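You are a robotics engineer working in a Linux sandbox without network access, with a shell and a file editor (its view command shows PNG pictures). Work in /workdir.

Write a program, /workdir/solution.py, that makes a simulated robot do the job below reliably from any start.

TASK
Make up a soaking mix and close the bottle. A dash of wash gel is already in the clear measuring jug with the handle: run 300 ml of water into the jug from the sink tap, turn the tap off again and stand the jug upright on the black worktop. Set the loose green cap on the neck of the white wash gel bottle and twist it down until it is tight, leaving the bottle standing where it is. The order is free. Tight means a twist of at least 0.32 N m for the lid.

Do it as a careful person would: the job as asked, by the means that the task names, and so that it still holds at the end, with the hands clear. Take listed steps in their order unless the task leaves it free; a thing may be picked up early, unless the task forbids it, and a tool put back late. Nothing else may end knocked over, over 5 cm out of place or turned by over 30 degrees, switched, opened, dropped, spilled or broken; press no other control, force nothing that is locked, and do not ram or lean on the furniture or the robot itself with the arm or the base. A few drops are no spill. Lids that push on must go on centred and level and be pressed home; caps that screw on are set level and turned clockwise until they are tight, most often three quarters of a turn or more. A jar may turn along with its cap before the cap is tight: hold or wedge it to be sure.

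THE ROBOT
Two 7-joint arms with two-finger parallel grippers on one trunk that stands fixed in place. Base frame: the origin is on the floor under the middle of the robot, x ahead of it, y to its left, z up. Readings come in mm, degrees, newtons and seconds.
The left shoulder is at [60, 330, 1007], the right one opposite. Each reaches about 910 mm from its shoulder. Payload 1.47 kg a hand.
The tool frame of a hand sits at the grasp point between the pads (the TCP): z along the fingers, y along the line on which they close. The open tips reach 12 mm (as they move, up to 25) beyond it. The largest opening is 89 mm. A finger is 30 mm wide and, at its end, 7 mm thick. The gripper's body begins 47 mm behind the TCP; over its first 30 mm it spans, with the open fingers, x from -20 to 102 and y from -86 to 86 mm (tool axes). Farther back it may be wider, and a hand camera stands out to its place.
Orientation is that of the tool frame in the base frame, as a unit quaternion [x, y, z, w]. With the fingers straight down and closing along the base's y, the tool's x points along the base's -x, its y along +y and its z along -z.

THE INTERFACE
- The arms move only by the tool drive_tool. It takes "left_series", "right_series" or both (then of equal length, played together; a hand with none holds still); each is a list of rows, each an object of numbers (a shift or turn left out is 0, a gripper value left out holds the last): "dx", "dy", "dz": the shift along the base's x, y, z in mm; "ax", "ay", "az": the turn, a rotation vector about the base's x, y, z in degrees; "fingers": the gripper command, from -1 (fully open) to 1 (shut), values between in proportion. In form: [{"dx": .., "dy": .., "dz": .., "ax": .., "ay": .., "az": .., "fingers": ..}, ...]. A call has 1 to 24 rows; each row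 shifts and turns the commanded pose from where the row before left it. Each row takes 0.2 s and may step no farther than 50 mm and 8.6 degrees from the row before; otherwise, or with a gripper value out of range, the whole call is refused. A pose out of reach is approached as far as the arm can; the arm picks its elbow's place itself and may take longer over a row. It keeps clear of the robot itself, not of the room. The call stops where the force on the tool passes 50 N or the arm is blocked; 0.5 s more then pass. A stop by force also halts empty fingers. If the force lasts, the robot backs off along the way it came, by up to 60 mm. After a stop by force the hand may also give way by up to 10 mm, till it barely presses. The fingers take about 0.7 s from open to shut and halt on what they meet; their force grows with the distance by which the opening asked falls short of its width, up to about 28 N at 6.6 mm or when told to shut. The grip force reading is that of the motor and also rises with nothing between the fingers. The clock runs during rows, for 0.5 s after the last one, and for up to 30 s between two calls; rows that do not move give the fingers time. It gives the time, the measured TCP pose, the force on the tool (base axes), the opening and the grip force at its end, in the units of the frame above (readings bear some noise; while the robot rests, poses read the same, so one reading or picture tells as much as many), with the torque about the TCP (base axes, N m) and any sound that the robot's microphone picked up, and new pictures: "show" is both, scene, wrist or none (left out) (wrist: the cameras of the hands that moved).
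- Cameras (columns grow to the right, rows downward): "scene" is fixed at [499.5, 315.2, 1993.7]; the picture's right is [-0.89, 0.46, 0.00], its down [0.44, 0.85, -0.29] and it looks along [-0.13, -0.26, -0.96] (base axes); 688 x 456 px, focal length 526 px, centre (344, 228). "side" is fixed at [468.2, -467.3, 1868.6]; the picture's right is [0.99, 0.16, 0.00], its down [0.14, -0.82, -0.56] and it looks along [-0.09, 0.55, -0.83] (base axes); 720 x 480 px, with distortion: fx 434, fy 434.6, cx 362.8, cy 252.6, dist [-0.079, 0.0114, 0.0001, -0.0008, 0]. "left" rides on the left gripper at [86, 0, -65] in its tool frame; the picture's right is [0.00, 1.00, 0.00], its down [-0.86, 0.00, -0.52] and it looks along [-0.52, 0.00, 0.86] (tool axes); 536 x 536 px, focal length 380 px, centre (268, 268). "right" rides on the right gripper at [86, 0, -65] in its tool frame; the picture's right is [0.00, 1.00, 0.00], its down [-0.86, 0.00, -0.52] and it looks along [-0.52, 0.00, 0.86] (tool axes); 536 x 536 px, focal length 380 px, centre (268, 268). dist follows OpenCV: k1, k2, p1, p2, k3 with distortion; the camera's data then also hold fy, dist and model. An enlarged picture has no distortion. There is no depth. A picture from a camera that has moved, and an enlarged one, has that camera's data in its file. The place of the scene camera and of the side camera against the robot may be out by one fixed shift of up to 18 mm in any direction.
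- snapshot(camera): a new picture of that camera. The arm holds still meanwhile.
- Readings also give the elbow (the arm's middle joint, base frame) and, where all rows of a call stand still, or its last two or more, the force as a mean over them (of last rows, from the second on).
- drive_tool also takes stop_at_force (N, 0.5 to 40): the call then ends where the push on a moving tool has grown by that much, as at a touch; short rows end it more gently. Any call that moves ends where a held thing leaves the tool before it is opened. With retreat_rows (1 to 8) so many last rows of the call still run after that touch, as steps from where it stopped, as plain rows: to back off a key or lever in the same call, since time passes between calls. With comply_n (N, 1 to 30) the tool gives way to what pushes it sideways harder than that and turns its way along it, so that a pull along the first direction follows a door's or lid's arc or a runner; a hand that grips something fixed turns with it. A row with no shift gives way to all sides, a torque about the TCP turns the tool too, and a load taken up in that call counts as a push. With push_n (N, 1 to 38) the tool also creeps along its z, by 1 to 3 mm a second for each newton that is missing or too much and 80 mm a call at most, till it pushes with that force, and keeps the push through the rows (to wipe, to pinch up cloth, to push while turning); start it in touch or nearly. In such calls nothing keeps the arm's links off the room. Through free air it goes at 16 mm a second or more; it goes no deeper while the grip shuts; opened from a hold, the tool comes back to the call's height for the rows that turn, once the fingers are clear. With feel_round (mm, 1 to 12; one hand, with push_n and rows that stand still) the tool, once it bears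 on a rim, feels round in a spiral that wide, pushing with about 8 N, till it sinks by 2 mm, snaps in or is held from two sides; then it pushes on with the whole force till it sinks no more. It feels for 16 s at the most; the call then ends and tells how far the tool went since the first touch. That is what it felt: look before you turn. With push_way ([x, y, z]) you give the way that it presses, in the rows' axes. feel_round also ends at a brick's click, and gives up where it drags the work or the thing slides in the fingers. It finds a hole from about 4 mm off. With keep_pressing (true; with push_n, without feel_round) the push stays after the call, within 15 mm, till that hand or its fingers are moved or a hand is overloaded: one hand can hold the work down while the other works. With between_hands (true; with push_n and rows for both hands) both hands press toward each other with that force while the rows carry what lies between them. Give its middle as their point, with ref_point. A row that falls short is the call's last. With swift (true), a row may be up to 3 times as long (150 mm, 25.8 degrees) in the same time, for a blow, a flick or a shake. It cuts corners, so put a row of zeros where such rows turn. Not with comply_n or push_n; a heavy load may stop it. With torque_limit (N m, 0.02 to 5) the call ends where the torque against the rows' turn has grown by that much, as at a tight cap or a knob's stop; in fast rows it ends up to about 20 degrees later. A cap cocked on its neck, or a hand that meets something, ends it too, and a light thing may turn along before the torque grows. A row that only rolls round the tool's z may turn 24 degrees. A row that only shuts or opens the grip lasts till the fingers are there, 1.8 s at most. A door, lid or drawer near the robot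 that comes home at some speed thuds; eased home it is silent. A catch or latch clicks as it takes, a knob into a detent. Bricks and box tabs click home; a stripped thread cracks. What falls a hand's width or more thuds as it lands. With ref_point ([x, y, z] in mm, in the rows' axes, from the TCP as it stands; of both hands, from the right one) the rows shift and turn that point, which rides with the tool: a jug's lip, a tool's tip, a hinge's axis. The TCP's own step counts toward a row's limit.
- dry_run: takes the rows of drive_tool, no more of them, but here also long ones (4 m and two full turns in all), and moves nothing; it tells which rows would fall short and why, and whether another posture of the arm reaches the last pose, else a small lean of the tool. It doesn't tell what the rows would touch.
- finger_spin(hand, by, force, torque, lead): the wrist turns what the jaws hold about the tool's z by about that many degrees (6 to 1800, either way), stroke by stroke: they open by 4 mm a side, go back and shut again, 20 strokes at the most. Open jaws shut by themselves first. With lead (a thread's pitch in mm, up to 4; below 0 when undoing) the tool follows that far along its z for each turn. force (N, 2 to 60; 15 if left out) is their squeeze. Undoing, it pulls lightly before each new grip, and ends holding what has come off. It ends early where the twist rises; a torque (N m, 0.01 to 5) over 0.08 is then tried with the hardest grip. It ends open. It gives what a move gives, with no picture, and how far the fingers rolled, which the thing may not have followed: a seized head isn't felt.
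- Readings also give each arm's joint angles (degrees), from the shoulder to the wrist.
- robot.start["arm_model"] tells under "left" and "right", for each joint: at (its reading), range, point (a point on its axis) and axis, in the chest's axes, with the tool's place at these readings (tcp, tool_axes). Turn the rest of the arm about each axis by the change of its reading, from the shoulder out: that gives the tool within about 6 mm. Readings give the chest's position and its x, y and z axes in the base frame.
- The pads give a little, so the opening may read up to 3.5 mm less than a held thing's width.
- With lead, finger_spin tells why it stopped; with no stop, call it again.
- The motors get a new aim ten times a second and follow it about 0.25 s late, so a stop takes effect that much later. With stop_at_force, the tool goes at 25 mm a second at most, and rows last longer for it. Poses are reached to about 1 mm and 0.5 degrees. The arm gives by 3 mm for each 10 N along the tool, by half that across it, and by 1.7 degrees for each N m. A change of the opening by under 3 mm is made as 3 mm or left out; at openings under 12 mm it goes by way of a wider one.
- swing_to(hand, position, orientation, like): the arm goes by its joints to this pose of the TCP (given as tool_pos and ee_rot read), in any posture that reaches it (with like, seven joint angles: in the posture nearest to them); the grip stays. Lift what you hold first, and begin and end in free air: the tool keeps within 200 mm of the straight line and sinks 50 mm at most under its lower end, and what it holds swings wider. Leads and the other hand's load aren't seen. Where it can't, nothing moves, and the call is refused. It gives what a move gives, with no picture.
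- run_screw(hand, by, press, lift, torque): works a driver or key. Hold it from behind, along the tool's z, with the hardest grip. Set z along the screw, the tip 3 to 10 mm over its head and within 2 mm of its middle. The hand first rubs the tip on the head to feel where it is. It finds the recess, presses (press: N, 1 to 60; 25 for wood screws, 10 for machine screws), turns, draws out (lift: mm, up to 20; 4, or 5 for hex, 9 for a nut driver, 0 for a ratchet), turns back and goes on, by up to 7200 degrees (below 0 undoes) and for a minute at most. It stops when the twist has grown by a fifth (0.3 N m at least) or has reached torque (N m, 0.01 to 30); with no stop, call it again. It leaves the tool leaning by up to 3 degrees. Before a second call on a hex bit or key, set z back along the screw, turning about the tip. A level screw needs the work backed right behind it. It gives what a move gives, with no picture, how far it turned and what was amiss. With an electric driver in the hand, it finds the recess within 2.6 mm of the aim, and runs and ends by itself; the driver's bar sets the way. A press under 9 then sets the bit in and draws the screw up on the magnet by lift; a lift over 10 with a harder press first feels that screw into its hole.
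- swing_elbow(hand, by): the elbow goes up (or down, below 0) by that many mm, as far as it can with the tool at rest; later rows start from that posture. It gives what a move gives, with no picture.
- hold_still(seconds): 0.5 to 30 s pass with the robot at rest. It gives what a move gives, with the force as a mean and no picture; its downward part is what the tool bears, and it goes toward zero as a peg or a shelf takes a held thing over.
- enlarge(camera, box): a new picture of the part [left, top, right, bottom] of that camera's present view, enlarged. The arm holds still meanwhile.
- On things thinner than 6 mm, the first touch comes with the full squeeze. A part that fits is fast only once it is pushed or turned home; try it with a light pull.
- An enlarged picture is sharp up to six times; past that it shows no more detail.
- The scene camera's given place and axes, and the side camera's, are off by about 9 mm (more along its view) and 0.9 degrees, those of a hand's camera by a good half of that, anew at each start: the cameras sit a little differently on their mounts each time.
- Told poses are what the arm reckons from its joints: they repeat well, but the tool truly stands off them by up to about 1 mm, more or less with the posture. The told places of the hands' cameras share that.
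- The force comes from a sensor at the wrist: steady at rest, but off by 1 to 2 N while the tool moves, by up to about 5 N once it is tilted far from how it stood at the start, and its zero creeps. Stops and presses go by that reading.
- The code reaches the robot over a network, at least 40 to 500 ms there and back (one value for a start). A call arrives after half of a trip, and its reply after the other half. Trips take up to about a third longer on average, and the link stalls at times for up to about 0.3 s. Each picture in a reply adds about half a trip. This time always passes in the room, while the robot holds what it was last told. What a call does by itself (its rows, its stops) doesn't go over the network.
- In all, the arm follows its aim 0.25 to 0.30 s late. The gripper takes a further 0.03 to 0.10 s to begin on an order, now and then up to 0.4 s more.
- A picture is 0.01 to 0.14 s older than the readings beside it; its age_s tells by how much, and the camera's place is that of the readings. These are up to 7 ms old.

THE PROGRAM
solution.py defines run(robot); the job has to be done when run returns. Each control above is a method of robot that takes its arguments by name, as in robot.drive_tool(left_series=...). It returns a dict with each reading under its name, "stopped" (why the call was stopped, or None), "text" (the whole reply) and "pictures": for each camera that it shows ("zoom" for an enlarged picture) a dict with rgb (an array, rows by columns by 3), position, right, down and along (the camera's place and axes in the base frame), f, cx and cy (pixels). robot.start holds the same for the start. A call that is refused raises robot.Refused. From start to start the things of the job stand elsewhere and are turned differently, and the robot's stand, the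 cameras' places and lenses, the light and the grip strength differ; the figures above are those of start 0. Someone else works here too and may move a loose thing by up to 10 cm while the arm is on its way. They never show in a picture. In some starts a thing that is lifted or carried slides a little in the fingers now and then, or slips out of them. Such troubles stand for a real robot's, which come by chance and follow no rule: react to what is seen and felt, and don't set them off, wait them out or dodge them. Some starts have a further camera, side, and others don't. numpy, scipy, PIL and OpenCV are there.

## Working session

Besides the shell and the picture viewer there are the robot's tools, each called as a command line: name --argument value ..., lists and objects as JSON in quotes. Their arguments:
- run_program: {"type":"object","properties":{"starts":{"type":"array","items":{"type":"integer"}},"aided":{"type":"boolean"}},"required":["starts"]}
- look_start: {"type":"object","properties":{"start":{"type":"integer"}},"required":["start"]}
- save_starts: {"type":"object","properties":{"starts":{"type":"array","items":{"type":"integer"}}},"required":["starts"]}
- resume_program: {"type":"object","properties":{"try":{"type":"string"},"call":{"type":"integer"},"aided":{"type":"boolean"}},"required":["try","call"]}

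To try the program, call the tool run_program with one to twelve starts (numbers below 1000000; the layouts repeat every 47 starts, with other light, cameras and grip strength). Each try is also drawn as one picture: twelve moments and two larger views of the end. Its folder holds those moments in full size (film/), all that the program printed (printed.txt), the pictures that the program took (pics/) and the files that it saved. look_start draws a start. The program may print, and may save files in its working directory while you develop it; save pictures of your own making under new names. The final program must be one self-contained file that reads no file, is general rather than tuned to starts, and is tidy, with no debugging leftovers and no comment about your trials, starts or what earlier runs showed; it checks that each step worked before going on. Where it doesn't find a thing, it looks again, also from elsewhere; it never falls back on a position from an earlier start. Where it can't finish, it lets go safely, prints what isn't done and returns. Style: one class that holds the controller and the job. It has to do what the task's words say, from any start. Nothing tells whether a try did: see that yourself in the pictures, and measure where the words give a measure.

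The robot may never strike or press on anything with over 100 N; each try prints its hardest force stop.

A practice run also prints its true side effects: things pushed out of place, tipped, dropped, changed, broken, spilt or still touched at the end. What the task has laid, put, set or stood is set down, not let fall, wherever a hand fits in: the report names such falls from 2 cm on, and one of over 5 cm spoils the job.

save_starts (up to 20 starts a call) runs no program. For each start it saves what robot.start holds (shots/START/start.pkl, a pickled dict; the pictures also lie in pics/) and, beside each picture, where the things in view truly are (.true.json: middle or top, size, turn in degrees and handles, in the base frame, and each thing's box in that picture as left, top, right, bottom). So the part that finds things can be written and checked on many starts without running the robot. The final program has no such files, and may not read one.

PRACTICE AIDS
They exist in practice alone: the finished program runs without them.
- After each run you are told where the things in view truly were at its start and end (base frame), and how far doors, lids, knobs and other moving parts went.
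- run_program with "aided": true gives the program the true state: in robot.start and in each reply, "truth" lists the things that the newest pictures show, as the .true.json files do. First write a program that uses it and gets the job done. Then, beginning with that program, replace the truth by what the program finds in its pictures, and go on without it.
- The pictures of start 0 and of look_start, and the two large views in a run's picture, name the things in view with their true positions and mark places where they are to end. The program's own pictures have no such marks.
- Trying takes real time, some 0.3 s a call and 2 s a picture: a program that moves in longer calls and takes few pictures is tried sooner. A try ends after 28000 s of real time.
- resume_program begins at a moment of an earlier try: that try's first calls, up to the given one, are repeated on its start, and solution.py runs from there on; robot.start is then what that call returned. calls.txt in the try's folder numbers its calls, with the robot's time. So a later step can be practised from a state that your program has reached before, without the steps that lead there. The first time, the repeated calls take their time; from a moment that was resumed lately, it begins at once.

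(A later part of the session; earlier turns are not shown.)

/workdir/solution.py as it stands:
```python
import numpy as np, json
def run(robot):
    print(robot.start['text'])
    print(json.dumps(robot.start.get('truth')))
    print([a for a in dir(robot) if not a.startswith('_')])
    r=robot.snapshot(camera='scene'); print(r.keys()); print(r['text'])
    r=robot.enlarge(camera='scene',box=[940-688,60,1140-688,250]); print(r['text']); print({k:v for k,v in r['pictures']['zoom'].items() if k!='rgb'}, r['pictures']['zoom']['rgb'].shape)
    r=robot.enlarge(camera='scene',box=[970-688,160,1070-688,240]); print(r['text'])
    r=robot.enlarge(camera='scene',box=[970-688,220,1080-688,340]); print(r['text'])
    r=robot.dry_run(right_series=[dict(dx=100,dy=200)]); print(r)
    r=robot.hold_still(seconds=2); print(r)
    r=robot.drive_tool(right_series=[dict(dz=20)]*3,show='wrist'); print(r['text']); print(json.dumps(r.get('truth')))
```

```bash
cd /workdir; ls -R runs | head -40; cat runs/002_start1/calls.txt; cut -c1-700 runs/002_start1/printed.txt | sed -n 18,60p
```

```text
runs:
002_start1

runs/002_start1:
calls.txt
film
film.png
pics
printed.txt
solution.py

runs/002_start1/film:
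00_0s.png
01_0s.png
02_0s.png
03_0s.png
04_0s.png
05_0s.png
06_0s.png
07_0s.png
08_0s.png
09_4s.png
10_4s.png
11_4s.png

runs/002_start1/pics:
000_left.json
000_left.png
000_right.json
000_right.png
000_scene.json
000_scene.png
000_side.json
000_side.png
001_scene.json
001_scene.png
002_zoom.json
002_zoom.png
003_zoom.json
003_zoom.png
1 0.1 s snapshot
2 0.2 s enlarge
3 0.3 s enlarge
4 0.4 s enlarge
5 0.5 s dry_run
6 3.1 s hold_still
7 4.2 s drive_tool
chest position: [-0.1, -0.0, 1007.1]
chest axes: [[1.0, 0.0, 0.0], [0.0, 1.0, 0.0], [0.0, 0.0, 1.0]]
[{"name": "measuring jug", "centre": [577.0, 69.0, 985.0], "size": [151.0, 107.0, 130.0], "yaw": -10.0, "tilt": 0, "foot_top_z": [920.0, 1050.0]}, {"name": "black worktop", "top": [630.0, 650.0, 920.0], "size": [1240.0, 540.0], "yaw": -90.0}, {"name": "wash gel bottle", "centre": [588.0, 476.0, 1019.0], "size": [66.0, 66.0, 198.0], "yaw": 172.0, "tilt": 0, "foot_top_z": [920.0, 1118.0]}]
['Refused', 'start']
dict_keys(['stopped', 'text', 'taken', 'truth', 'pictures'])
taken
2.40 times; it has an f, cx and cy of its own
{'position': array([ 170.6,  849.4, 1436.5]), 'right': array([-0.898, -0.44 ,  0.   ]), 'down': array([-0.1725,  0.3521, -0.9199]), 'along': array([ 0.4048, -0.8261, -0.3921]), 'f': 1503.4, 'cx': 324.8, 'cy': 403.2, 'age_s': 0.084} (456, 688, 3)
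5.70 times; it has an f, cx and cy of its own
3.80 times; it has an f, cx and cy of its own
{'stopped': None, 'text': 'every row is in reach', 'every row is in reach': '', 'truth': [{'name': 'measuring jug', 'centre': [577.0, 69.0, 985.0], 'size': [151.0, 107.0, 130.0], 'yaw': -10.0, 'tilt': 0, 'foot_top_z': [920.0, 1050.0]}, {'name': 'black worktop', 'top': [630.0, 650.0, 920.0], 'size': [1240.0, 540.0], 'yaw': -90.0}, {'name': 'wash gel bottle', 'centre': [588.0, 476.0, 1019.0], 'size': [66.0, 66.0, 198.0], 'yaw': 172.0, 'tilt': 0, 'foot_top_z': [920.0, 1118.0]}], 'pictures': {}}
{'stopped': None, 'text': 'time: 3.1\nleft_tool_pos: [293.4, 258.3, 1292.7]\nleft_ee_rot: [-0.001, 1.0, 0.0, 0.001]\nleft_wrist_force: [0.0, 0.0, 0.0]\nleft_mean force: [-0.01, 0.01, 0.02]\nleft_wrist_torque: [0.01, -0.01, 0.0]\nleft_finger_gap: 88.8\nleft_grasp_force: 0.2\nleft_joint angles: [73.8, -32.9, -25.3, 83.3, -16.8, 125.7, -137.7]\nleft_elbow: [48.0, 451.0, 1278.9]\nright_tool_pos: [407.9, -528.4, 1228.8]\nright_ee_rot: [0.0, 1.0, 0.0, 0.0]\nright_wrist_force: [0.1, 0.1, 0.0]\nright_mean force: [0.0, 0.01, 0.0]\nright_wrist_torque: [-0.02, 0.01, 0.0]\nright_finger_gap: 88.8\nright_grasp_force: 0.0\nright_joint angles: [-36.6, -6.7, 6.1, 80.2, 0.7, 106.5, 149.7]\nright_elbow: [78.1,
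time: 4.2
left_tool_pos: [293.3, 258.4, 1292.7]
left_ee_rot: [-0.001, 1.0, 0.0, 0.002]
left_wrist_force: [-0.1, 0.0, 0.1]
left_wrist_torque: [-0.01, -0.01, 0.0]
left_finger_gap: 88.8
left_grasp_force: 0.0
left_joint angles: [73.8, -32.9, -25.3, 83.4, -16.8, 125.7, -137.7]
left_elbow: [48.0, 451.0, 1278.9]
right_tool_pos: [407.9, -528.5, 1289.3]
right_ee_rot: [0.0, 1.0, 0.0, 0.001]
right_wrist_force: [0.0, 0.0, 0.0]
right_wrist_torque: [0.0, 0.0, 0.0]
right_finger_gap: 88.8
right_grasp_force: 0.0
right_joint angles: [-35.7, 2.8, 6.5, 57.0, -0.4, 120.1, 150.5]
right_elbow: [118.0, -364.1, 1297.0]
right joints allow a turn about the tool's z of: [20.0, -320.0]
chest position: [-0.1, -0.0, 1007.1]
chest axes: [[1.0, 0.0, 0.0], [0.0, 1.0, 0.0], [0.0, 0.0, 1.0]]
[{"name": "measuring jug", "centre": [577.0, 69.0, 985.0], "size": [151.0, 107.0, 130.0], "yaw": -10.0, "tilt": 0, "foot_top_z": [920.0, 1050.0]}, {"name": "black worktop", "top": [630.0, 650.0, 920.0], "size": [1240.0, 540.0], "yaw": -90.0}, {"name": "wash gel bottle", "centre": [588.0, 476.0, 1019.0], "size": [66.0, 66.0, 198.0], "yaw": 172.0, "tilt": 0, "foot_top_z": [920.0, 1118.0]}]
```

```bash
cd /workdir; ls runs/002_start1/pics; mkdir -p dev; cat > dev/u.py <<'E'
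import pickle,json,glob,numpy as np,cv2,sys,os
def mont(ims,cols):
    h=max(i.shape[0] for i in ims);w=max(i.shape[1] for i in ims)
    rows=(len(ims)+cols-1)//cols
    M=np.zeros((rows*h,cols*w,3),np.uint8)
    for k,i in enumerate(ims): M[k//cols*h:k//cols*h+i.shape[0],k%cols*w:k%cols*w+i.shape[1]]=i
    return M
def loadpic(png):
    d=json.load(open(png[:-4]+'.json'))
    p={k:(np.array(v) if isinstance(v,list) else v) for k,v in d.items()}
    p['rgb']=cv2.imread(png)[:,:,::-1].copy()
    return p
if __name__=='__main__':
    out=sys.argv[1];cols=int(sys.argv[2]);ims=[]
    for f in sys.argv[3:]:
        im=cv2.imread(f); cv2.putText(im,os.path.basename(f)[:-4],(5,18),0,0.6,(0,255,255),1); ims.append(im)
    cv2.imwrite(out,mont(ims,cols))
E
python3 dev/u.py /tmp/a.png 2 runs/002_start1/pics/00[1-4]*.png
```

```text
000_left.json
000_left.png
000_right.json
000_right.png
000_scene.json
000_scene.png
000_side.json
000_side.png
001_scene.json
001_scene.png
002_zoom.json
002_zoom.png
003_zoom.json
003_zoom.png
004_zoom.json
004_zoom.png
007_right.json
007_right.png
```

View /tmp/a.png

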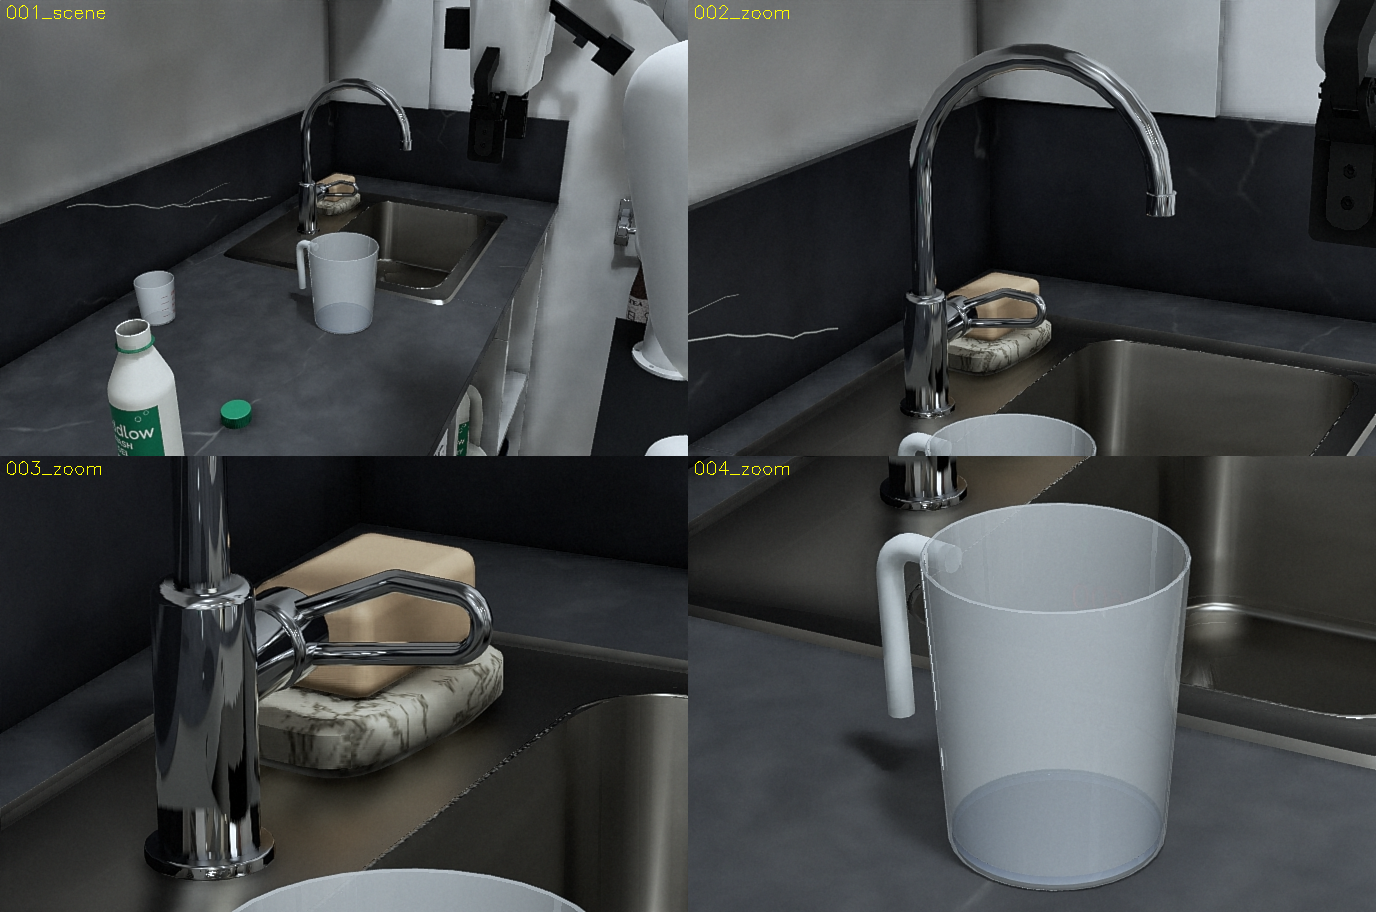

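View /workdir/runs/002_start1/film.png

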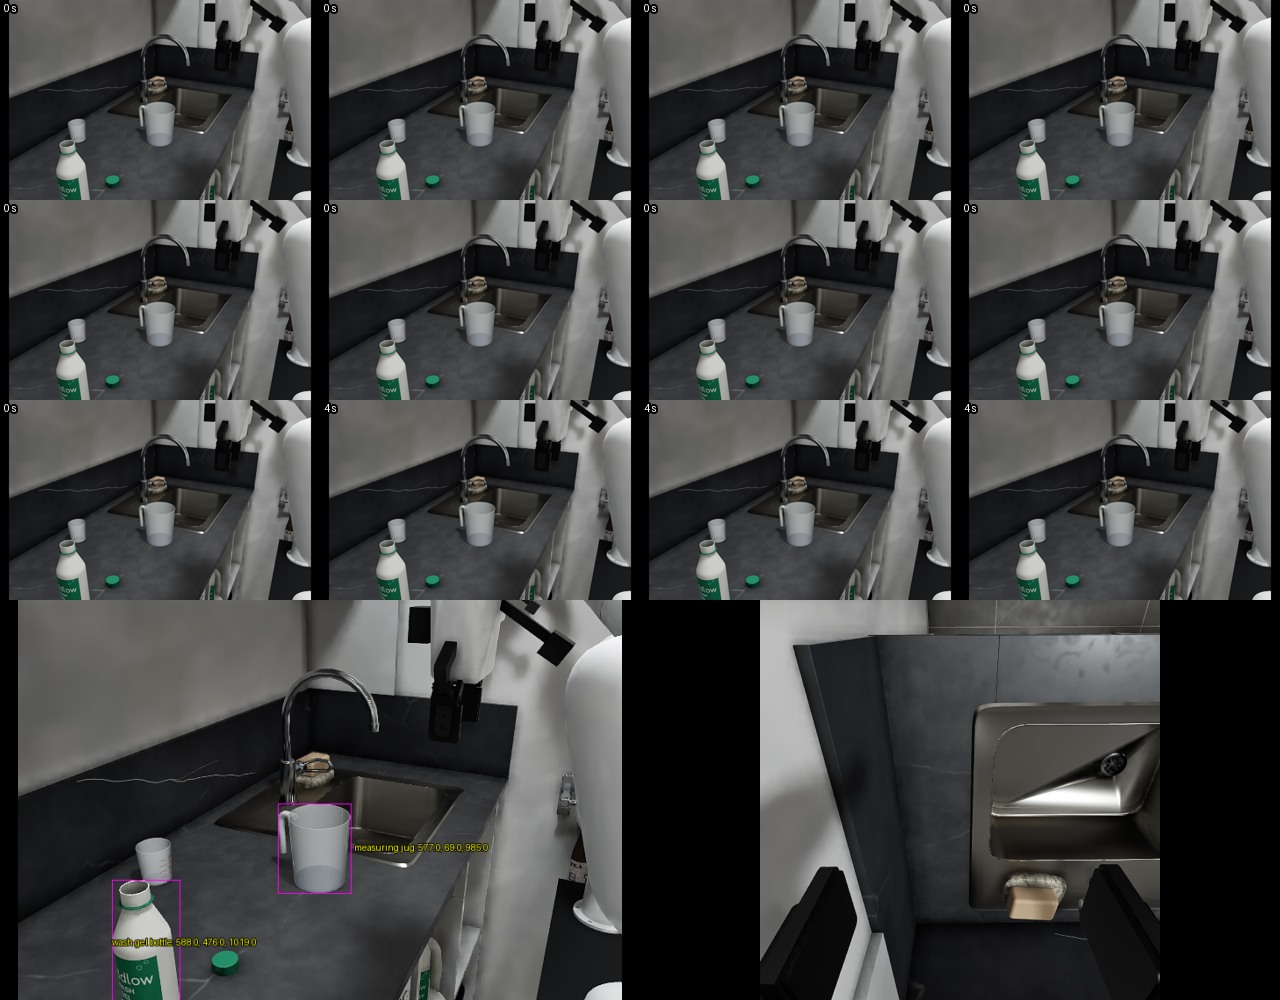

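```bash
cd /workdir; cat > dev/kin.py <<'E'
import numpy as np
from scipy.spatial.transform import Rotation as Rot
def rodr(a,t):
    K=np.array([[0,-a[2],a[1]],[a[2],0,-a[0]],[-a[1],a[0],0]])
    return np.eye(3)+np.sin(t)*K+(1-np.cos(t))*K@K
class Arm:
    def __init__(s,m,chest):
        s.at=np.array(m['at']);s.rng=np.array(m['range']);s.pt=np.array(m['point'])+chest
        s.ax=np.array(m['axis']);s.ax/=np.linalg.norm(s.ax,axis=1)[:,None]
        s.tcp=np.array(m['tcp'])+chest;s.R=np.array(m['tool_axes']).T
    def fk(s,q):
        R=np.eye(3);t=np.zeros(3);P=[];A=[]
        for i in range(7):
            P.append(R@s.pt[i]+t);A.append(R@s.ax[i])
            r=rodr(s.ax[i],np.radians(q[i]-s.at[i]))
            t=t+R@(s.pt[i]-r@s.pt[i]);R=R@r
        return R@s.tcp+t,R@s.R,np.array(P),np.array(A)
    def ik(s,p,R,q0,it=100,margin=3):
        q=np.array(q0,float)
        for k in range(it):
            p1,R1,P,A=s.fk(q)
            e=np.r_[(p-p1)/300,Rot.from_matrix(R@R1.T).as_rotvec()]
            if np.abs(e).max()<3e-4: return q,True
            J=np.r_[np.cross(A,p1-P).T/300,A.T]
            dq=np.degrees(J.T@np.linalg.solve(J@J.T+1e-3*np.eye(6),e))
            dq*=min(1,15/np.abs(dq).max())
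            q=np.clip(q+dq,s.rng[:,0]+margin,s.rng[:,1]-margin)
        return q,False
def frame(z,x):
    z=np.array(z,float);z/=np.linalg.norm(z);x=np.array(x,float);x=x-z*(x@z);x/=np.linalg.norm(x)
    return np.array([x,np.cross(z,x),z]).T
def project(pic,P):
    d=np.asarray(P,float)-pic['position'];z=d@pic['along'];x=d@pic['right']/z;y=d@pic['down']/z
    if 'dist' in pic:
        k1,k2,p1,p2,k3=pic['dist'];r2=x*x+y*y;g=1+k1*r2+k2*r2*r2+k3*r2**3
        x,y=x*g+2*p1*x*y+p2*(r2+2*x*x),y*g+p1*(r2+2*y*y)+2*p2*x*y
    return np.stack([pic['cx']+pic['f']*x,pic['cy']+pic.get('fy',pic['f'])*y],-1)
def ray(pic,u,v):
    d=pic['along']+pic['right']*(u-pic['cx'])/pic['f']+pic['down']*(v-pic['cy'])/pic['f']
    return d/np.linalg.norm(d)
def onz(pic,u,v,z):
    d=ray(pic,u,v);return pic['position']+d*(z-pic['position'][2])/d[2]
def tri(obs):
    A=np.zeros((3,3));b=np.zeros(3)
    for pic,u,v in obs:
        d=ray(pic,u,v);M=np.eye(3)-np.outer(d,d);A+=M;b+=M@pic['position']
    p=np.linalg.solve(A,b)
    return p,[np.round(project(pic,p)-(u,v),1) for pic,u,v in obs]
E
python3 - <<'E'
import sys;sys.path.insert(0,'dev')
from kin import *;from u import *
np.set_printoptions(precision=1,suppress=True)
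S={n:pickle.load(open(f'shots/{n}/start.pkl','rb')) for n in range(20)}
s=S[1]
for h in('left','right'):
    a=Arm(s['arm_model'][h],np.array(s['chest position']))
    print(h,a.fk(np.zeros(7)))
    print(a.fk(S[0][h+'_joint angles'])[:2])
# tap from scene views, start 1 frame
def sh(n,off):
    p=dict(S[n]['pictures']['scene']);p['position']=p['position']+np.array(off);return p
p1=sh(1,(0,0,0));p0=sh(0,(50,0,0));p6=sh(6,(0,-50,0));p3=sh(3,(50,-50,0));p2=sh(2,(0,0,0));p8=sh(8,(0,0,0))
print('spout',tri([(p1,406,149),(p0,190,122),(p6,396,372),(p3,428,188)]))
print('base',tri([(p1,309,232),(p0,133,215),(p3,345,253)]))
print('lever tip',tri([(p1,358,189),(p0,146,159),(p3,384,222)]))
print('shelf edge', [onz(p0,197,455,z) for z in (1500,1600,1700)], [onz(p6,497,0,z) for z in (1500,1600,1700)], [onz(p2,1547-1376,200,z) for z in (1500,1600,1700)])
for n in range(20): print(n,S[n]['chest axes'][0],S[n]['left_joint angles'],S[n]['right_joint angles'])
E
```

```text
left (array([ -41.2,  330. , 1889.3]), array([[-1.,  0., -0.],
       [-0., -1., -0.],
       [-0., -0.,  1.]]), array([[  59.9,  330. , 1007.1],
       [  59.9,  330. , 1007.1],
       [  59.9,  330. , 1300.1],
       [ 112.4,  330. , 1300.1],
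       [  34.8,  330. , 1642.5],
       [  34.8,  330. , 1642.5],
       [ -41.3,  329.9, 1739.5]]), array([[ 0.,  0., -1.],
       [-0.,  1.,  0.],
       [ 0., -0., -1.],
       [-0.,  1.,  0.],
       [ 0.,  0., -1.],
       [-0.,  1.,  0.],
       [ 0.,  0., -1.]]))
(array([ 271.6,  169.5, 1321.6]), array([[-1.,  0., -0.],
       [ 0.,  1., -0.],
       [ 0., -0., -1.]]))
right (array([ -41.1, -330. , 1889.3]), array([[-1., -0.,  0.],
       [ 0., -1., -0.],
       [ 0., -0.,  1.]]), array([[  59.9, -330. , 1007.1],
       [  59.9, -330. , 1007.1],
       [  59.9, -330. , 1300.1],
       [ 112.4, -330. , 1300.1],
       [  34.9, -330. , 1642.5],
       [  34.9, -330. , 1642.5],
       [ -41.1, -330. , 1739.5]]), array([[ 0.,  0.,  1.],
       [ 0.,  1.,  0.],
       [ 0.,  0.,  1.],
       [-0.,  1.,  0.],
       [-0., -0.,  1.],
       [-0.,  1.,  0.],
       [ 0., -0.,  1.]]))
(array([ 309.2,  -85.7, 1295. ]), array([[-1.,  0.,  0.],
       [ 0.,  1., -0.],
       [-0., -0., -1.]]))
spout (array([ 574.2, -237. , 1114.3]), [array([-1. , -3.2]), array([ 5.6, -2.9]), array([-1.1,  1.9]), array([-5.3,  2.2])])
base (array([ 780.3, -215. ,  915.2]), [array([-2.3, -4.2]), array([ 3.2, -3.5]), array([-2. ,  3.4])])
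lever tip (array([ 694.8, -275.4, 1000.5]), [array([-2.4, -1.8]), array([ 3.1, -3.6]), array([-1.7,  1.8])])
shelf edge [array([ 688.5,  306.2, 1500. ]), array([ 660.3,  308. , 1600. ]), array([ 632.2,  309.8, 1700. ])] [array([ 707.1,  317. , 1500. ]), array([ 659.5,  214.5, 1600. ]), array([ 611.9,  111.9, 1700. ])] [array([ 682.4,   23.1, 1500. ]), array([ 657.8,   58.5, 1600. ]), array([ 633.2,   93.8, 1700. ])]
0 [1.0, -0.0002, 0.0] [46.6, -17.9, -5.7, 71.2, -2.1, 126.6, -140.1] [33.8, -7.5, 8.8, 67.6, 1.3, 119.8, -136.7]
1 [1.0, 0.0, 0.0] [73.8, -32.9, -25.3, 83.3, -16.8, 125.7, -137.7] [-36.6, -6.7, 6.1, 80.2, 0.7, 106.5, 149.7]
2 [1.0, -0.0002, 0.0] [54.0, -22.5, -17.9, 89.2, -7.4, 112.1, -145.4] [44.8, -10.5, -8.5, 83.9, -1.6, 106.3, -144.0]
3 [1.0, -0.0002, 0.0] [78.6, -36.9, -27.1, 90.3, -18.8, 122.1, -133.8] [44.1, -4.2, 6.0, 77.4, 0.8, 106.7, -129.7]
4 [1.0, -0.0002, 0.0] [49.5, -22.2, -7.2, 78.8, -3.2, 123.3, -138.9] [39.7, -12.1, 1.5, 71.1, 0.4, 121.0, -138.6]
5 [1.0, -0.0002, 0.0] [52.4, -15.2, -8.9, 69.7, -2.7, 125.2, -137.9] [42.0, -14.0, -0.1, 75.3, 0.0, 118.7, -138.2]
6 [1.0, -0.0002, 0.0] [71.3, -26.9, -27.4, 89.7, -13.2, 114.1, -138.9] [40.9, -5.9, 4.7, 68.7, 0.5, 117.2, -134.2]
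7 [1.0, -0.0002, 0.0] [52.4, -20.5, -9.2, 72.6, -4.2, 127.5, -138.7] [41.6, -12.0, 4.1, 85.7, 0.9, 106.5, -134.1]
8 [1.0, 0.0, 0.0] [77.0, -23.9, -31.1, 82.4, -13.7, 117.6, -138.2] [45.3, -17.6, -2.8, 81.7, -0.9, 115.9, -137.9]
9 [1.0, -0.0002, 0.0] [61.6, -25.1, -22.4, 83.1, -10.8, 120.0, -144.2] [36.9, -5.7, 9.1, 70.9, 1.0, 114.7, -133.5]
10 [1.0, 0.0, 0.0] [71.7, -26.7, -27.9, 93.9, -12.9, 109.6, -138.0] [54.9, -12.7, -17.0, 85.6, -3.9, 106.4, -142.7]
11 [1.0, 0.0, 0.0] [44.3, -10.4, -8.1, 83.9, -1.5, 106.4, -144.1] [72.3, -23.8, -28.8, 91.9, -11.8, 108.8, -138.2]
12 [1.0, 0.0, 0.0] [32.3, -19.0, 3.8, 77.3, 1.5, 121.6, -143.3] [38.7, -10.7, 3.9, 72.9, 0.8, 117.8, -137.1]
13 [1.0, 0.0, 0.0] [74.8, -24.6, -30.0, 92.2, -12.9, 109.1, -137.2] [36.6, -11.8, 4.3, 72.0, 1.0, 119.8, -138.6]
14 [1.0, -0.0002, 0.0] [46.6, -16.7, -5.1, 72.7, -1.7, 123.9, -138.9] [43.6, -12.9, -2.7, 67.4, -0.8, 125.5, -139.5]
15 [1.0, -0.0002, 0.0] [47.3, -24.5, -5.3, 88.3, -2.4, 116.0, -138.6] [45.2, -11.0, -8.9, 84.4, -1.8, 106.4, -144.0]
16 [1.0, -0.0002, 0.0] [69.7, -23.6, -27.1, 83.1, -11.9, 117.7, -141.0] [40.4, -13.1, 4.6, 86.5, 1.1, 106.5, -134.8]
17 [1.0, 0.0, 0.0] [51.0, -17.5, -15.0, 89.9, -4.6, 107.1, -144.7] [84.5, -50.0, -32.7, 97.5, -29.8, 123.9, -135.6]
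18 [1.0, -0.0002, 0.0] [72.2, -33.2, -26.9, 97.4, -15.5, 112.1, -136.8] [-34.8, -6.7, 1.9, 80.1, 0.2, 106.5, 147.1]
19 [1.0, -0.0002, 0.0] [47.2, -14.9, -11.6, 87.8, -3.1, 106.7, -145.0] [44.8, -10.6, -8.5, 84.0, -1.6, 106.4, -144.0]
```

```bash
cd /workdir; cat > dev/ex.py <<'E'
CAM_P=np.array([86.,0,-65]);CAM_R=np.array([[0,1,0],[-.856,0,-.517],[-.517,0,.856]]).T
def cam_pose(c,t,up=(0,0,1)):
    a=np.array(t,float)-c;a/=np.linalg.norm(a);d=-np.array(up,float);d-=a*(a@d);d/=np.linalg.norm(d)
    R=np.array([np.cross(d,a),d,a]).T@CAM_R.T
    return np.array(c)-R@CAM_P,R
class X:
    def __init__(s,robot):
        s.r=robot;s.st=robot.start
    def up(s,r):
        if 'time' in r: s.st=r
        if r.get('stopped'): print('STOPPED',r['stopped'])
        return r
    def pose(s,h): return np.array(s.st[h+'_tool_pos']),Rot.from_quat(s.st[h+'_ee_rot']).as_matrix()
    def show(s,h,tag=''):
        st=s.st;print(tag,'t',st['time'],h,st[h+'_tool_pos'],st[h+'_ee_rot'],'F',st[h+'_wrist_force'],st.get(h+'_mean force'),'T',st[h+'_wrist_torque'],'gap',st[h+'_finger_gap'],st[h+'_grasp_force'],'q',st[h+'_joint angles'],st.get('sound',''))
    def swing(s,h,p,R,like=None):
        kw={} if like is None else dict(like=[float(v) for v in like])
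        return s.up(s.r.swing_to(hand=h,position=[float(v) for v in p],orientation=[float(v) for v in Rot.from_matrix(R).as_quat()],**kw))
    def move(s,h,p=None,R=None,step=40,ang=7,fingers=None,**kw):
        p0,R0=s.pose(h)
        d=np.zeros(3) if p is None else np.array(p,float)-p0
        w=np.zeros(3) if R is None else np.degrees(Rot.from_matrix(R@R0.T).as_rotvec())
        n=max(1,int(np.ceil(max(np.linalg.norm(d)/step,np.linalg.norm(w)/ang))))
        row=dict(zip(('dx','dy','dz','ax','ay','az'),map(float,np.r_[d,w]/n)))
        if fingers is not None: row['fingers']=fingers
        while n>0:
            k=min(n,24);n-=k
            r=s.up(s.r.drive_tool(**{h+'_series':[row]*k},**kw))
            if r['stopped']: break
        return r
    def rel(s,h,d,**kw): return s.move(h,s.pose(h)[0]+d,**kw)
    def grip(s,h,f): return s.up(s.r.drive_tool(**{h+'_series':[dict(fingers=f)]}))
E
cat > /tmp/t.py <<'E'
import json
def run(robot):
    x=X(robot)
    T=np.array([740,-245,1000.])
    x.rel('right',[-60,100,60])
    for c in [(430,-330,1300),(470,-300,1170),(600,-470,1220),(660,-480,1120),(560,-330,1380)]:
        p,R=cam_pose(np.array(c,float),T)
        try:
            r=x.swing('right',p,R);x.show('right')
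        except robot.Refused as e:
            print('ref',e);continue
        r=robot.snapshot(camera='right');print(json.dumps(r['truth']))
        u,v=project(r['pictures']['right'],T)
        robot.enlarge(camera='right',box=[int(u-100),int(v-100),int(u+100),int(v+100)])
    for c in [(470,100,1350),(620,50,1220)]:
        p,R=cam_pose(np.array(c,float),T)
        if c[0]==470: x.move('right',(350,-450,1300))
        try:
            r=x.swing('left',p,R);x.show('left')
        except robot.Refused as e:
            print('ref',e);continue
        r=robot.snapshot(camera='left');print(json.dumps(r['truth']))
        u,v=project(r['pictures']['left'],T)
        robot.enlarge(camera='left',box=[int(u-100),int(v-100),int(u+100),int(v+100)])
E
cat dev/kin.py dev/ex.py /tmp/t.py > solution.py
python3 - <<'E'
exec(open('solution.py').read())
np.set_printoptions(precision=2,suppress=True)
for c in [(430,-330,1300),(470,-300,1170),(600,-470,1220),(660,-480,1120),(560,-330,1380),(470,100,1350),(620,50,1220)]:
    p,R=cam_pose(np.array(c,float),[740,-245,1000.]);print(p,R[:,2],p-247*R[:,2])
E
```

```text
[ 474.25 -317.87 1202.45] [ 0.94  0.26 -0.21] [ 241.15 -381.78 1253.35]
[ 532.89 -287.19 1083.39] [ 0.98  0.2  -0.01] [ 290.87 -336.49 1085.72]
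[ 627.19 -426.31 1125.27] [ 0.52  0.84 -0.15] [ 498.15 -633.68 1162.07]
[ 683.43 -411.17 1040.41] [0.32 0.94 0.09] [ 604.18 -643.98 1017.46]
[ 569.95 -325.3  1272.76] [ 0.77  0.37 -0.52] [ 378.95 -415.5  1400.8 ]
[ 502.81   58.08 1256.26] [ 0.61 -0.78 -0.13] [ 351.88  250.93 1288.46]
[ 642.46   -5.23 1130.19] [ 0.38 -0.92 -0.06] [ 549.57  223.14 1145.29]
```

```bash
cd /workdir; sed -i 's/cam_pose(np.array(c,float),T)/cam_pose(np.array(c,float),T,(0,0,-1))/; s/\[(430,-330,1300),(470,-300,1170),(600,-470,1220),(660,-480,1120),(560,-330,1380)\]/[(400,-330,1300),(430,-330,1130),(570,-470,1200),(680,-480,1110),(560,-350,1370)]/' /tmp/t.py; cat dev/kin.py dev/ex.py /tmp/t.py > solution.py
python3 - <<'E'
exec(open('solution.py').read())
np.set_printoptions(precision=2,suppress=True)
for c in [(400,-330,1300),(430,-330,1130),(570,-470,1200),(680,-480,1110),(560,-350,1370),(470,100,1350),(620,50,1220)]:
    p,R=cam_pose(np.array(c,float),[740,-245,1000.],(0,0,-1));print(p,R[:,2],p-247*R[:,2])
import sys;sys.path.insert(0,'dev')
from u import *
p=loadpic('runs/002_start1/pics/007_right.png')
p1=loadpic('runs/002_start1/pics/001_scene.png')
print(onz(p1,555,203,920),onz(p,118,36,920))
E
```

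```text
[ 499.02 -305.25 1265.3 ] [ 0.3   0.08 -0.95] [ 423.75 -324.06 1499.8 ]
[ 533.96 -301.49 1129.56] [ 0.58  0.16 -0.8 ] [ 391.11 -340.66 1327.22]
[ 633.18 -386.39 1174.73] [ 0.24  0.32 -0.92] [ 573.74 -465.05 1401.2 ]
[ 706.64 -375.66 1105.09] [ 0.14  0.55 -0.82] [ 672.05 -511.12 1308.72]
[ 632.54 -307.68 1302.41] [-0.03 -0.02 -1.  ] [ 639.03 -303.9  1549.3 ]
[ 533.59   18.74 1318.78] [ 0.21 -0.27 -0.94] [ 480.91   86.06 1550.52]
[ 659.6   -47.36 1196.03] [ 0.15 -0.38 -0.91] [ 621.4    46.55 1421.26]
[ 329.3  -587.04  920.  ] [ 320.12 -674.37  920.  ]
```

```bash
cd /workdir; sed -i 's/(560,-350,1370)/(500,-290,1300)/; s/(680,-480,1110)/(670,-450,1110)/' /tmp/t.py; cat dev/kin.py dev/ex.py /tmp/t.py > solution.py
```

```text
(no output)
```

run_program --starts '[1]' --aided true

```text
start 1: the program ran to its end; ended at 13 s after 19 calls; force stops 0; side effects: none; picture: runs/003_start1/film.png
truly, at the start (base frame, mm): measuring jug middle [577.0, 69.0, 985.0], turned -10.0 degrees; black worktop top [630.0, 650.0, 920.0], turned -90.0 degrees; wash gel bottle middle [588.0, 476.0, 1019.0], turned 172.0 degrees
truly, at the end (base frame, mm): measuring jug middle [577.0, 69.0, 985.0], turned -10.0 degrees; black worktop top [630.0, 650.0, 920.0], turned -90.0 degrees; wash gel bottle middle [588.0, 476.0, 1019.0], turned 172.0 degrees
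truly, parts that move: sink tap turns from 0 (shut) to 50 (open) degrees: -0 at the start, -0 to -0 on the way, -0 at the end
.0]}, {"name": "laundry soap bar", "centre": [805.0, -385.0, 969.0], "size": [92.0, 58.0, 42.0], "yaw": -95.0, "tilt": 0, "foot_top_z": [948.0, 990.0]}, {"name": "soap dish", "centre": [805.0, -375.0, 935.0], "size": [132.0, 88.0, 26.0], "yaw": -98.0, "tilt": 0, "foot_top_z": [922.0, 948.0]}]
 t 8.1 right [705.0, -348.7, 1100.4] [-0.559, 0.783, 0.16, 0.223] F [-0.2, 0.7, 0.4] None T [-0.12, -0.02, -0.05] gap 88.8 0.0 q [-17.2, 32.6, 7.2, 57.2, 27.7, 86.3, 96.8] 
[{"name": "measuring jug", "centre": [577.0, 69.0, 985.0], "size": [151.0, 107.0, 130.0], "yaw": -10.0, "tilt": 0, "foot_top_z": [920.0, 1050.0]}, {"name": "black worktop", "top": [630.0, 650.0, 920.0], "size": [1240.0, 540.0], "yaw": -90.0}, {"name": "wash gel bottle", "centre": [588.0, 476.0, 1019.0], "size": [66.0, 66.0, 198.0], "yaw": 172.0, "tilt": 0, "foot_top_z": [920.0, 1118.0]}, {"name": "sink tap", "centre": [774.0, -283.0, 997.0], "handles": [[721.0, -285.0, 1020.0]], "moves": "turns", "axis": [0.0, 1.0, 0.0], "pivot": [791.0, -269.0, 992.0], "now": -0.0, "shut_open": [0.0, 50.0]}, {"name": "laundry soap bar", "centre": [805.0, -385.0, 969.0], "size": [92.0, 58.0, 42.0], "yaw": -95.0, "tilt": 0, "foot_top_z": [948.0, 990.0]}, {"name": "soap dish", "centre": [805.0, -375.0, 935.0], "size": [132.0, 88.0, 26.0], "yaw": -98.0, "tilt": 0, "foot_top_z": [922.0, 948.0]}]
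 t 10.5 right [592.0, -272.5, 1248.0] [-0.094, 0.993, 0.006, 0.07] F [-0.6, 0.0, 0.0] None T [-0.01, -0.08, 0.0] gap 88.8 0.1 q [35.9, 28.3, -61.7, 42.5, 31.3, 112.1, 162.9] 
[{"name": "measuring jug", "centre": [577.0, 69.0, 985.0], "size": [151.0, 107.0, 130.0], "yaw": -10.0, "tilt": 0, "foot_top_z": [920.0, 1050.0]}, {"name": "black worktop", "top": [630.0, 650.0, 920.0], "size": [1240.0, 540.0], "yaw": -90.0}, {"name": "wash gel bottle", "centre": [588.0, 476.0, 1019.0], "size": [66.0, 66.0, 198.0], "yaw": 172.0, "tilt": 0, "foot_top_z": [920.0, 1118.0]}, {"name": "sink tap", "centre": [774.0, -283.0, 997.0], "handles": [[721.0, -285.0, 1020.0]], "moves": "turns", "axis": [0.0, 1.0, 0.0], "pivot": [791.0, -269.0, 992.0], "now": -0.0, "shut_open": [0.0, 50.0]}, {"name": "laundry soap bar", "centre": [805.0, -385.0, 969.0], "size": [92.0, 58.0, 42.0], "yaw": -95.0, "tilt": 0, "foot_top_z": [948.0, 990.0]}, {"name": "soap dish", "centre": [805.0, -375.0, 935.0], "size": [132.0, 88.0, 26.0], "yaw": -98.0, "tilt": 0, "foot_top_z": [922.0, 948.0]}]
ref it found no way there; nothing moved
ref it found no way there; nothing moved
```

```bash
cd /workdir; grep -v '^\[' runs/003_start1/printed.txt; ls runs/003_start1/pics/*.png; python3 dev/u.py /tmp/a.png 4 $(ls runs/003_start1/pics/*.png | grep -v 000_ | head -8)
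```

```text
 t 2.8 right [499.4, -305.7, 1264.9] [-0.122, 0.98, 0.019, 0.155] F [-0.3, 0.4, 0.4] None T [-0.07, -0.03, -0.02] gap 88.8 0.0 q [-58.5, -19.6, 42.6, 85.2, 21.9, 92.7, 154.4] 
 t 4.6 right [533.8, -301.4, 1129.9] [-0.127, 0.94, 0.044, 0.313] F [-0.9, 0.4, 0.0] None T [-0.04, -0.14, -0.05] gap 88.8 0.0 q [-47.6, -33.9, 36.8, 127.3, 45.0, 52.7, 135.5] 
 t 6.7 right [633.5, -386.5, 1174.6] [-0.437, 0.876, 0.09, 0.182] F [-0.1, 1.2, 0.5] None T [-0.19, 0.0, -0.05] gap 88.8 0.0 q [-16.4, 14.4, 2.4, 69.9, 20.9, 86.4, 113.3] 
 t 8.1 right [705.0, -348.7, 1100.4] [-0.559, 0.783, 0.16, 0.223] F [-0.2, 0.7, 0.4] None T [-0.12, -0.02, -0.05] gap 88.8 0.0 q [-17.2, 32.6, 7.2, 57.2, 27.7, 86.3, 96.8] 
 t 10.5 right [592.0, -272.5, 1248.0] [-0.094, 0.993, 0.006, 0.07] F [-0.6, 0.0, 0.0] None T [-0.01, -0.08, 0.0] gap 88.8 0.1 q [35.9, 28.3, -61.7, 42.5, 31.3, 112.1, 162.9] 
ref it found no way there; nothing moved
ref it found no way there; nothing moved
runs/003_start1/pics/000_left.png
runs/003_start1/pics/000_right.png
runs/003_start1/pics/000_scene.png
runs/003_start1/pics/000_side.png
runs/003_start1/pics/003_right.png
runs/003_start1/pics/004_zoom.png
runs/003_start1/pics/006_right.png
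runs/003_start1/pics/007_zoom.png
runs/003_start1/pics/010_right.png
runs/003_start1/pics/011_zoom.png
runs/003_start1/pics/013_right.png
runs/003_start1/pics/014_zoom.png
runs/003_start1/pics/016_right.png
runs/003_start1/pics/017_zoom.png
```

View /tmp/a.png

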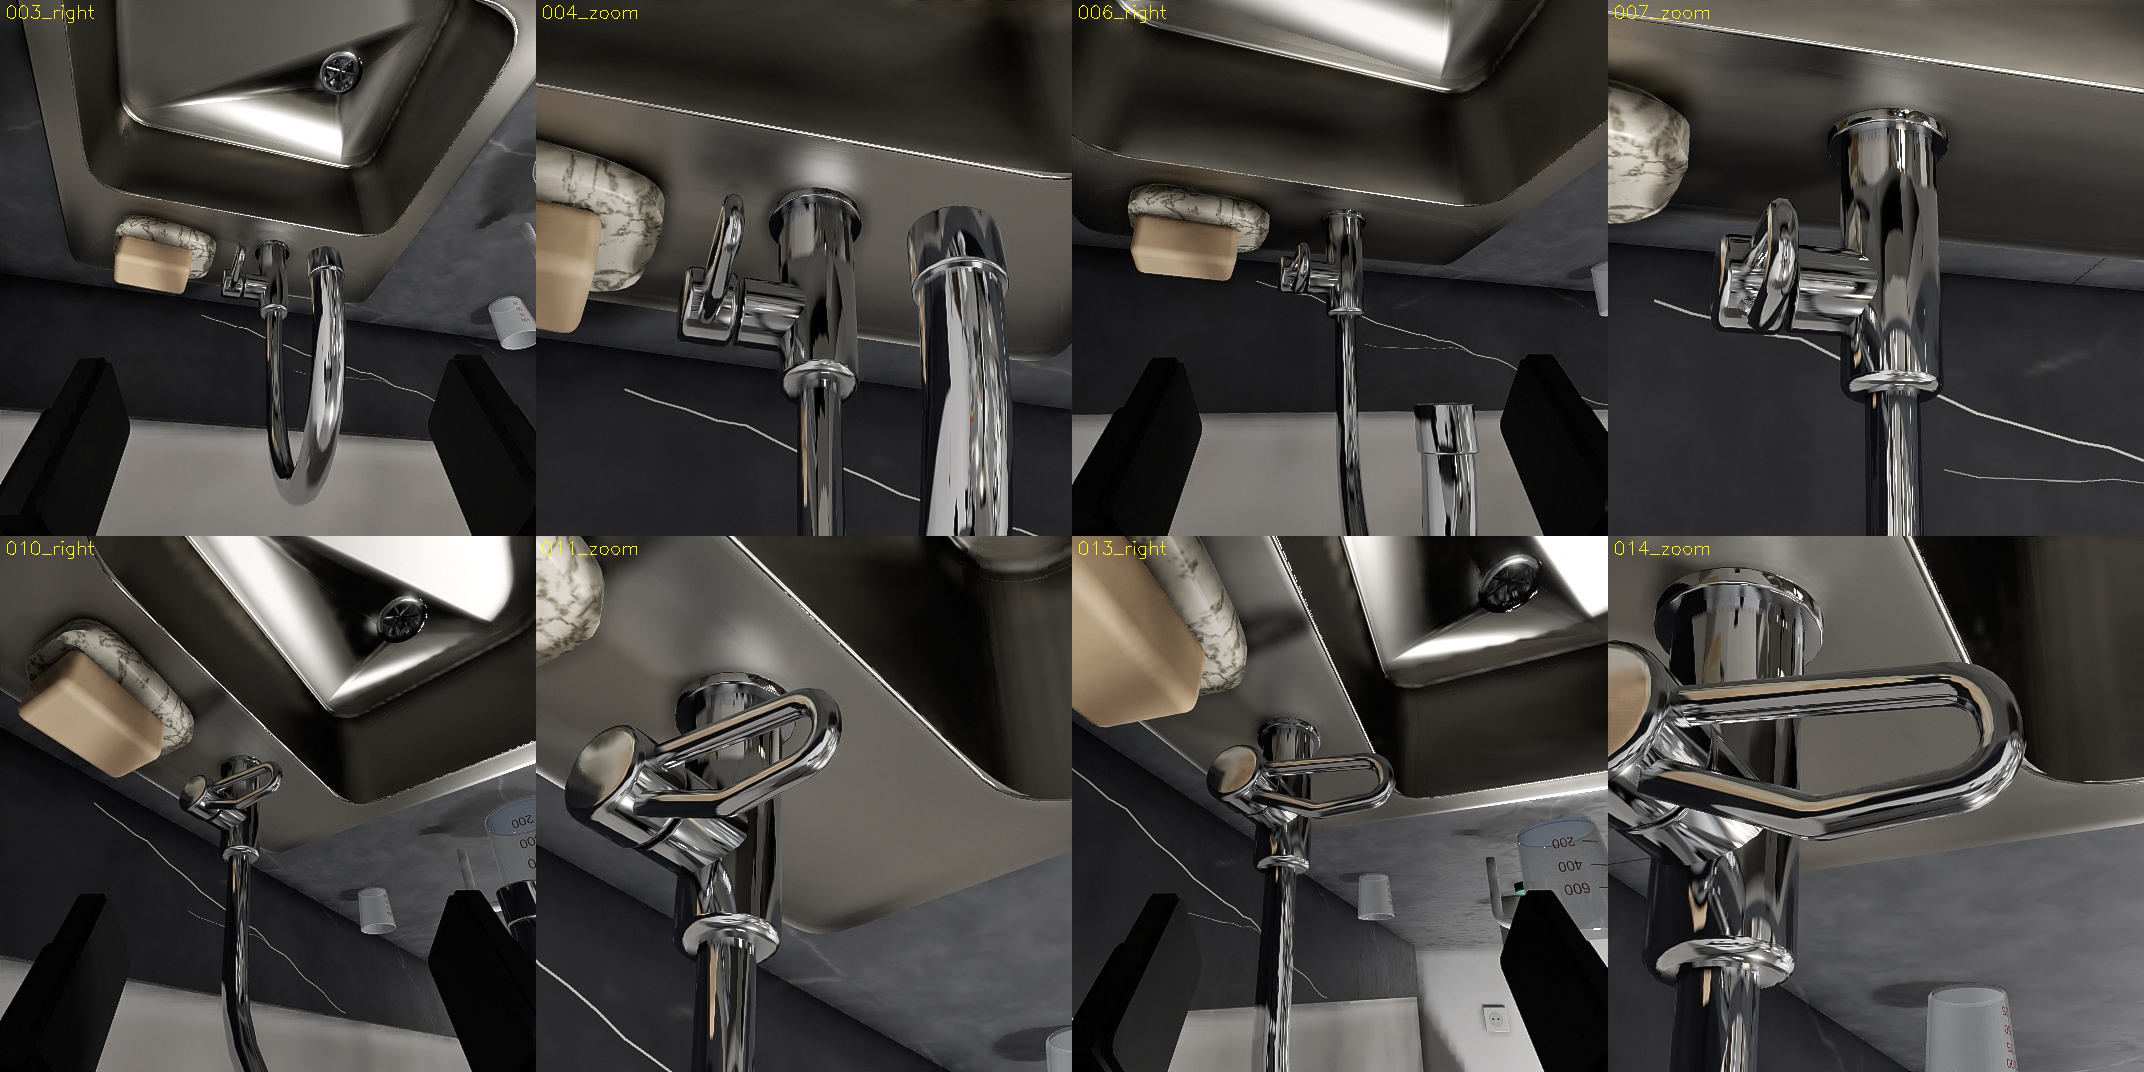

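```bash
cd /workdir; python3 - <<'E'
import sys;sys.path.insert(0,'dev')
from kin import *;from u import *
np.set_printoptions(precision=1,suppress=True)
ims=[];keys=set()
for n in range(20):
    s=pickle.load(open(f'shots/{n}/start.pkl','rb'))
    for c,p in s['pictures'].items(): keys.add((c,p['rgb'].shape,'dist' in p, p['f'] if c in('left','right') else 0,p['cx'] if c in('left','right') else 0))
    if n<12:
        im=s['pictures']['left']['rgb'][:,:,::-1].copy();cv2.putText(im,str(n),(10,30),0,1,(0,255,255),2);ims.append(cv2.resize(im,None,fx=.75,fy=.75,interpolation=cv2.INTER_AREA))
print(keys)
cv2.imwrite('/tmp/a.png',mont(ims,4))
P={k:loadpic(f'runs/003_start1/pics/{k:03d}_{"zoom" if k in(4,7,11,14,17) else "right"}.png') for k in (3,4,6,7,10,11,13,14,16,17)}
o=lambda k,u,v:(P[k],u%536,v%536)
print('hub end',tri([o(11,603,770),o(13,1232,772)]))
print('base',tri([o(4,817,218),o(7,1888,140),o(11,733,712),o(14,1738,618)]))
print('collar',tri([o(4,820,376),o(7,1893,383),o(11,732,937),o(14,1720,962)]))
print('spout',tri([o(4,953,228),o(6,1445,408)]))
print('drain',tri([o(3,341,72),o(10,402,620),o(13,1509,583)]))
def ony(k,u,v,y):
    p=P[k];d=ray(p,u%536,v%536);return p['position']+d*(y-p['position'][1])/d[1]
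for uv in[(1690,705),(1950,680),(2003,735),(1965,790),(1813,818),(1640,775)]: print(ony(14,*uv,-285))
for uv in[(665,752),(800,698),(830,725),(815,765),(738,803),(645,805)]: print(ony(11,*uv,-285))
E
```

```text
{('right', (536, 536, 3), False, 380.3, 268.0), ('side', (480, 720, 3), True, 0, 0), ('left', (536, 536, 3), False, 380.3, 268.0), ('scene', (456, 688, 3), False, 0, 0)}
hub end (array([ 789.8, -292.7,  991.2]), [array([-1.3,  2. ]), array([ 0.9, -1. ])])
base (array([ 791.3, -225.8,  918.6]), [array([-1.5,  2.6]), array([ 0.4, -2.8]), array([1.9, 0.2]), array([-0.2, -0.2])])
collar (array([ 787.8, -225.7, 1025.8]), [array([-0.8,  4.9]), array([ 0.4, -0.3]), array([-0.8, -0.4]), array([ 5.9, -6.7])])
spout (array([ 574.2, -248. , 1124.3]), [array([ 1.3, -0.3]), array([-0.8,  0.1])])
drain (array([ 589.3, -179.3,  753.3]), [array([0.4, 0. ]), array([-1. , -0.4]), array([0.8, 0.3])])
[ 769.6 -285.   989.6]
[ 711.3 -285.   995.8]
[ 701.5 -285.  1010.4]
[ 709.4 -285.  1020.7]
[ 739.9 -285.  1021.6]
[ 780.1 -285.  1005. ]
[ 768.3 -285.   988.1]
[ 711.8 -285.   994.2]
[ 700.9 -285.  1010.2]
[ 706.4 -285.  1022.2]
[ 734.9 -285.  1023.2]
[ 775.2 -285.  1006.8]
```

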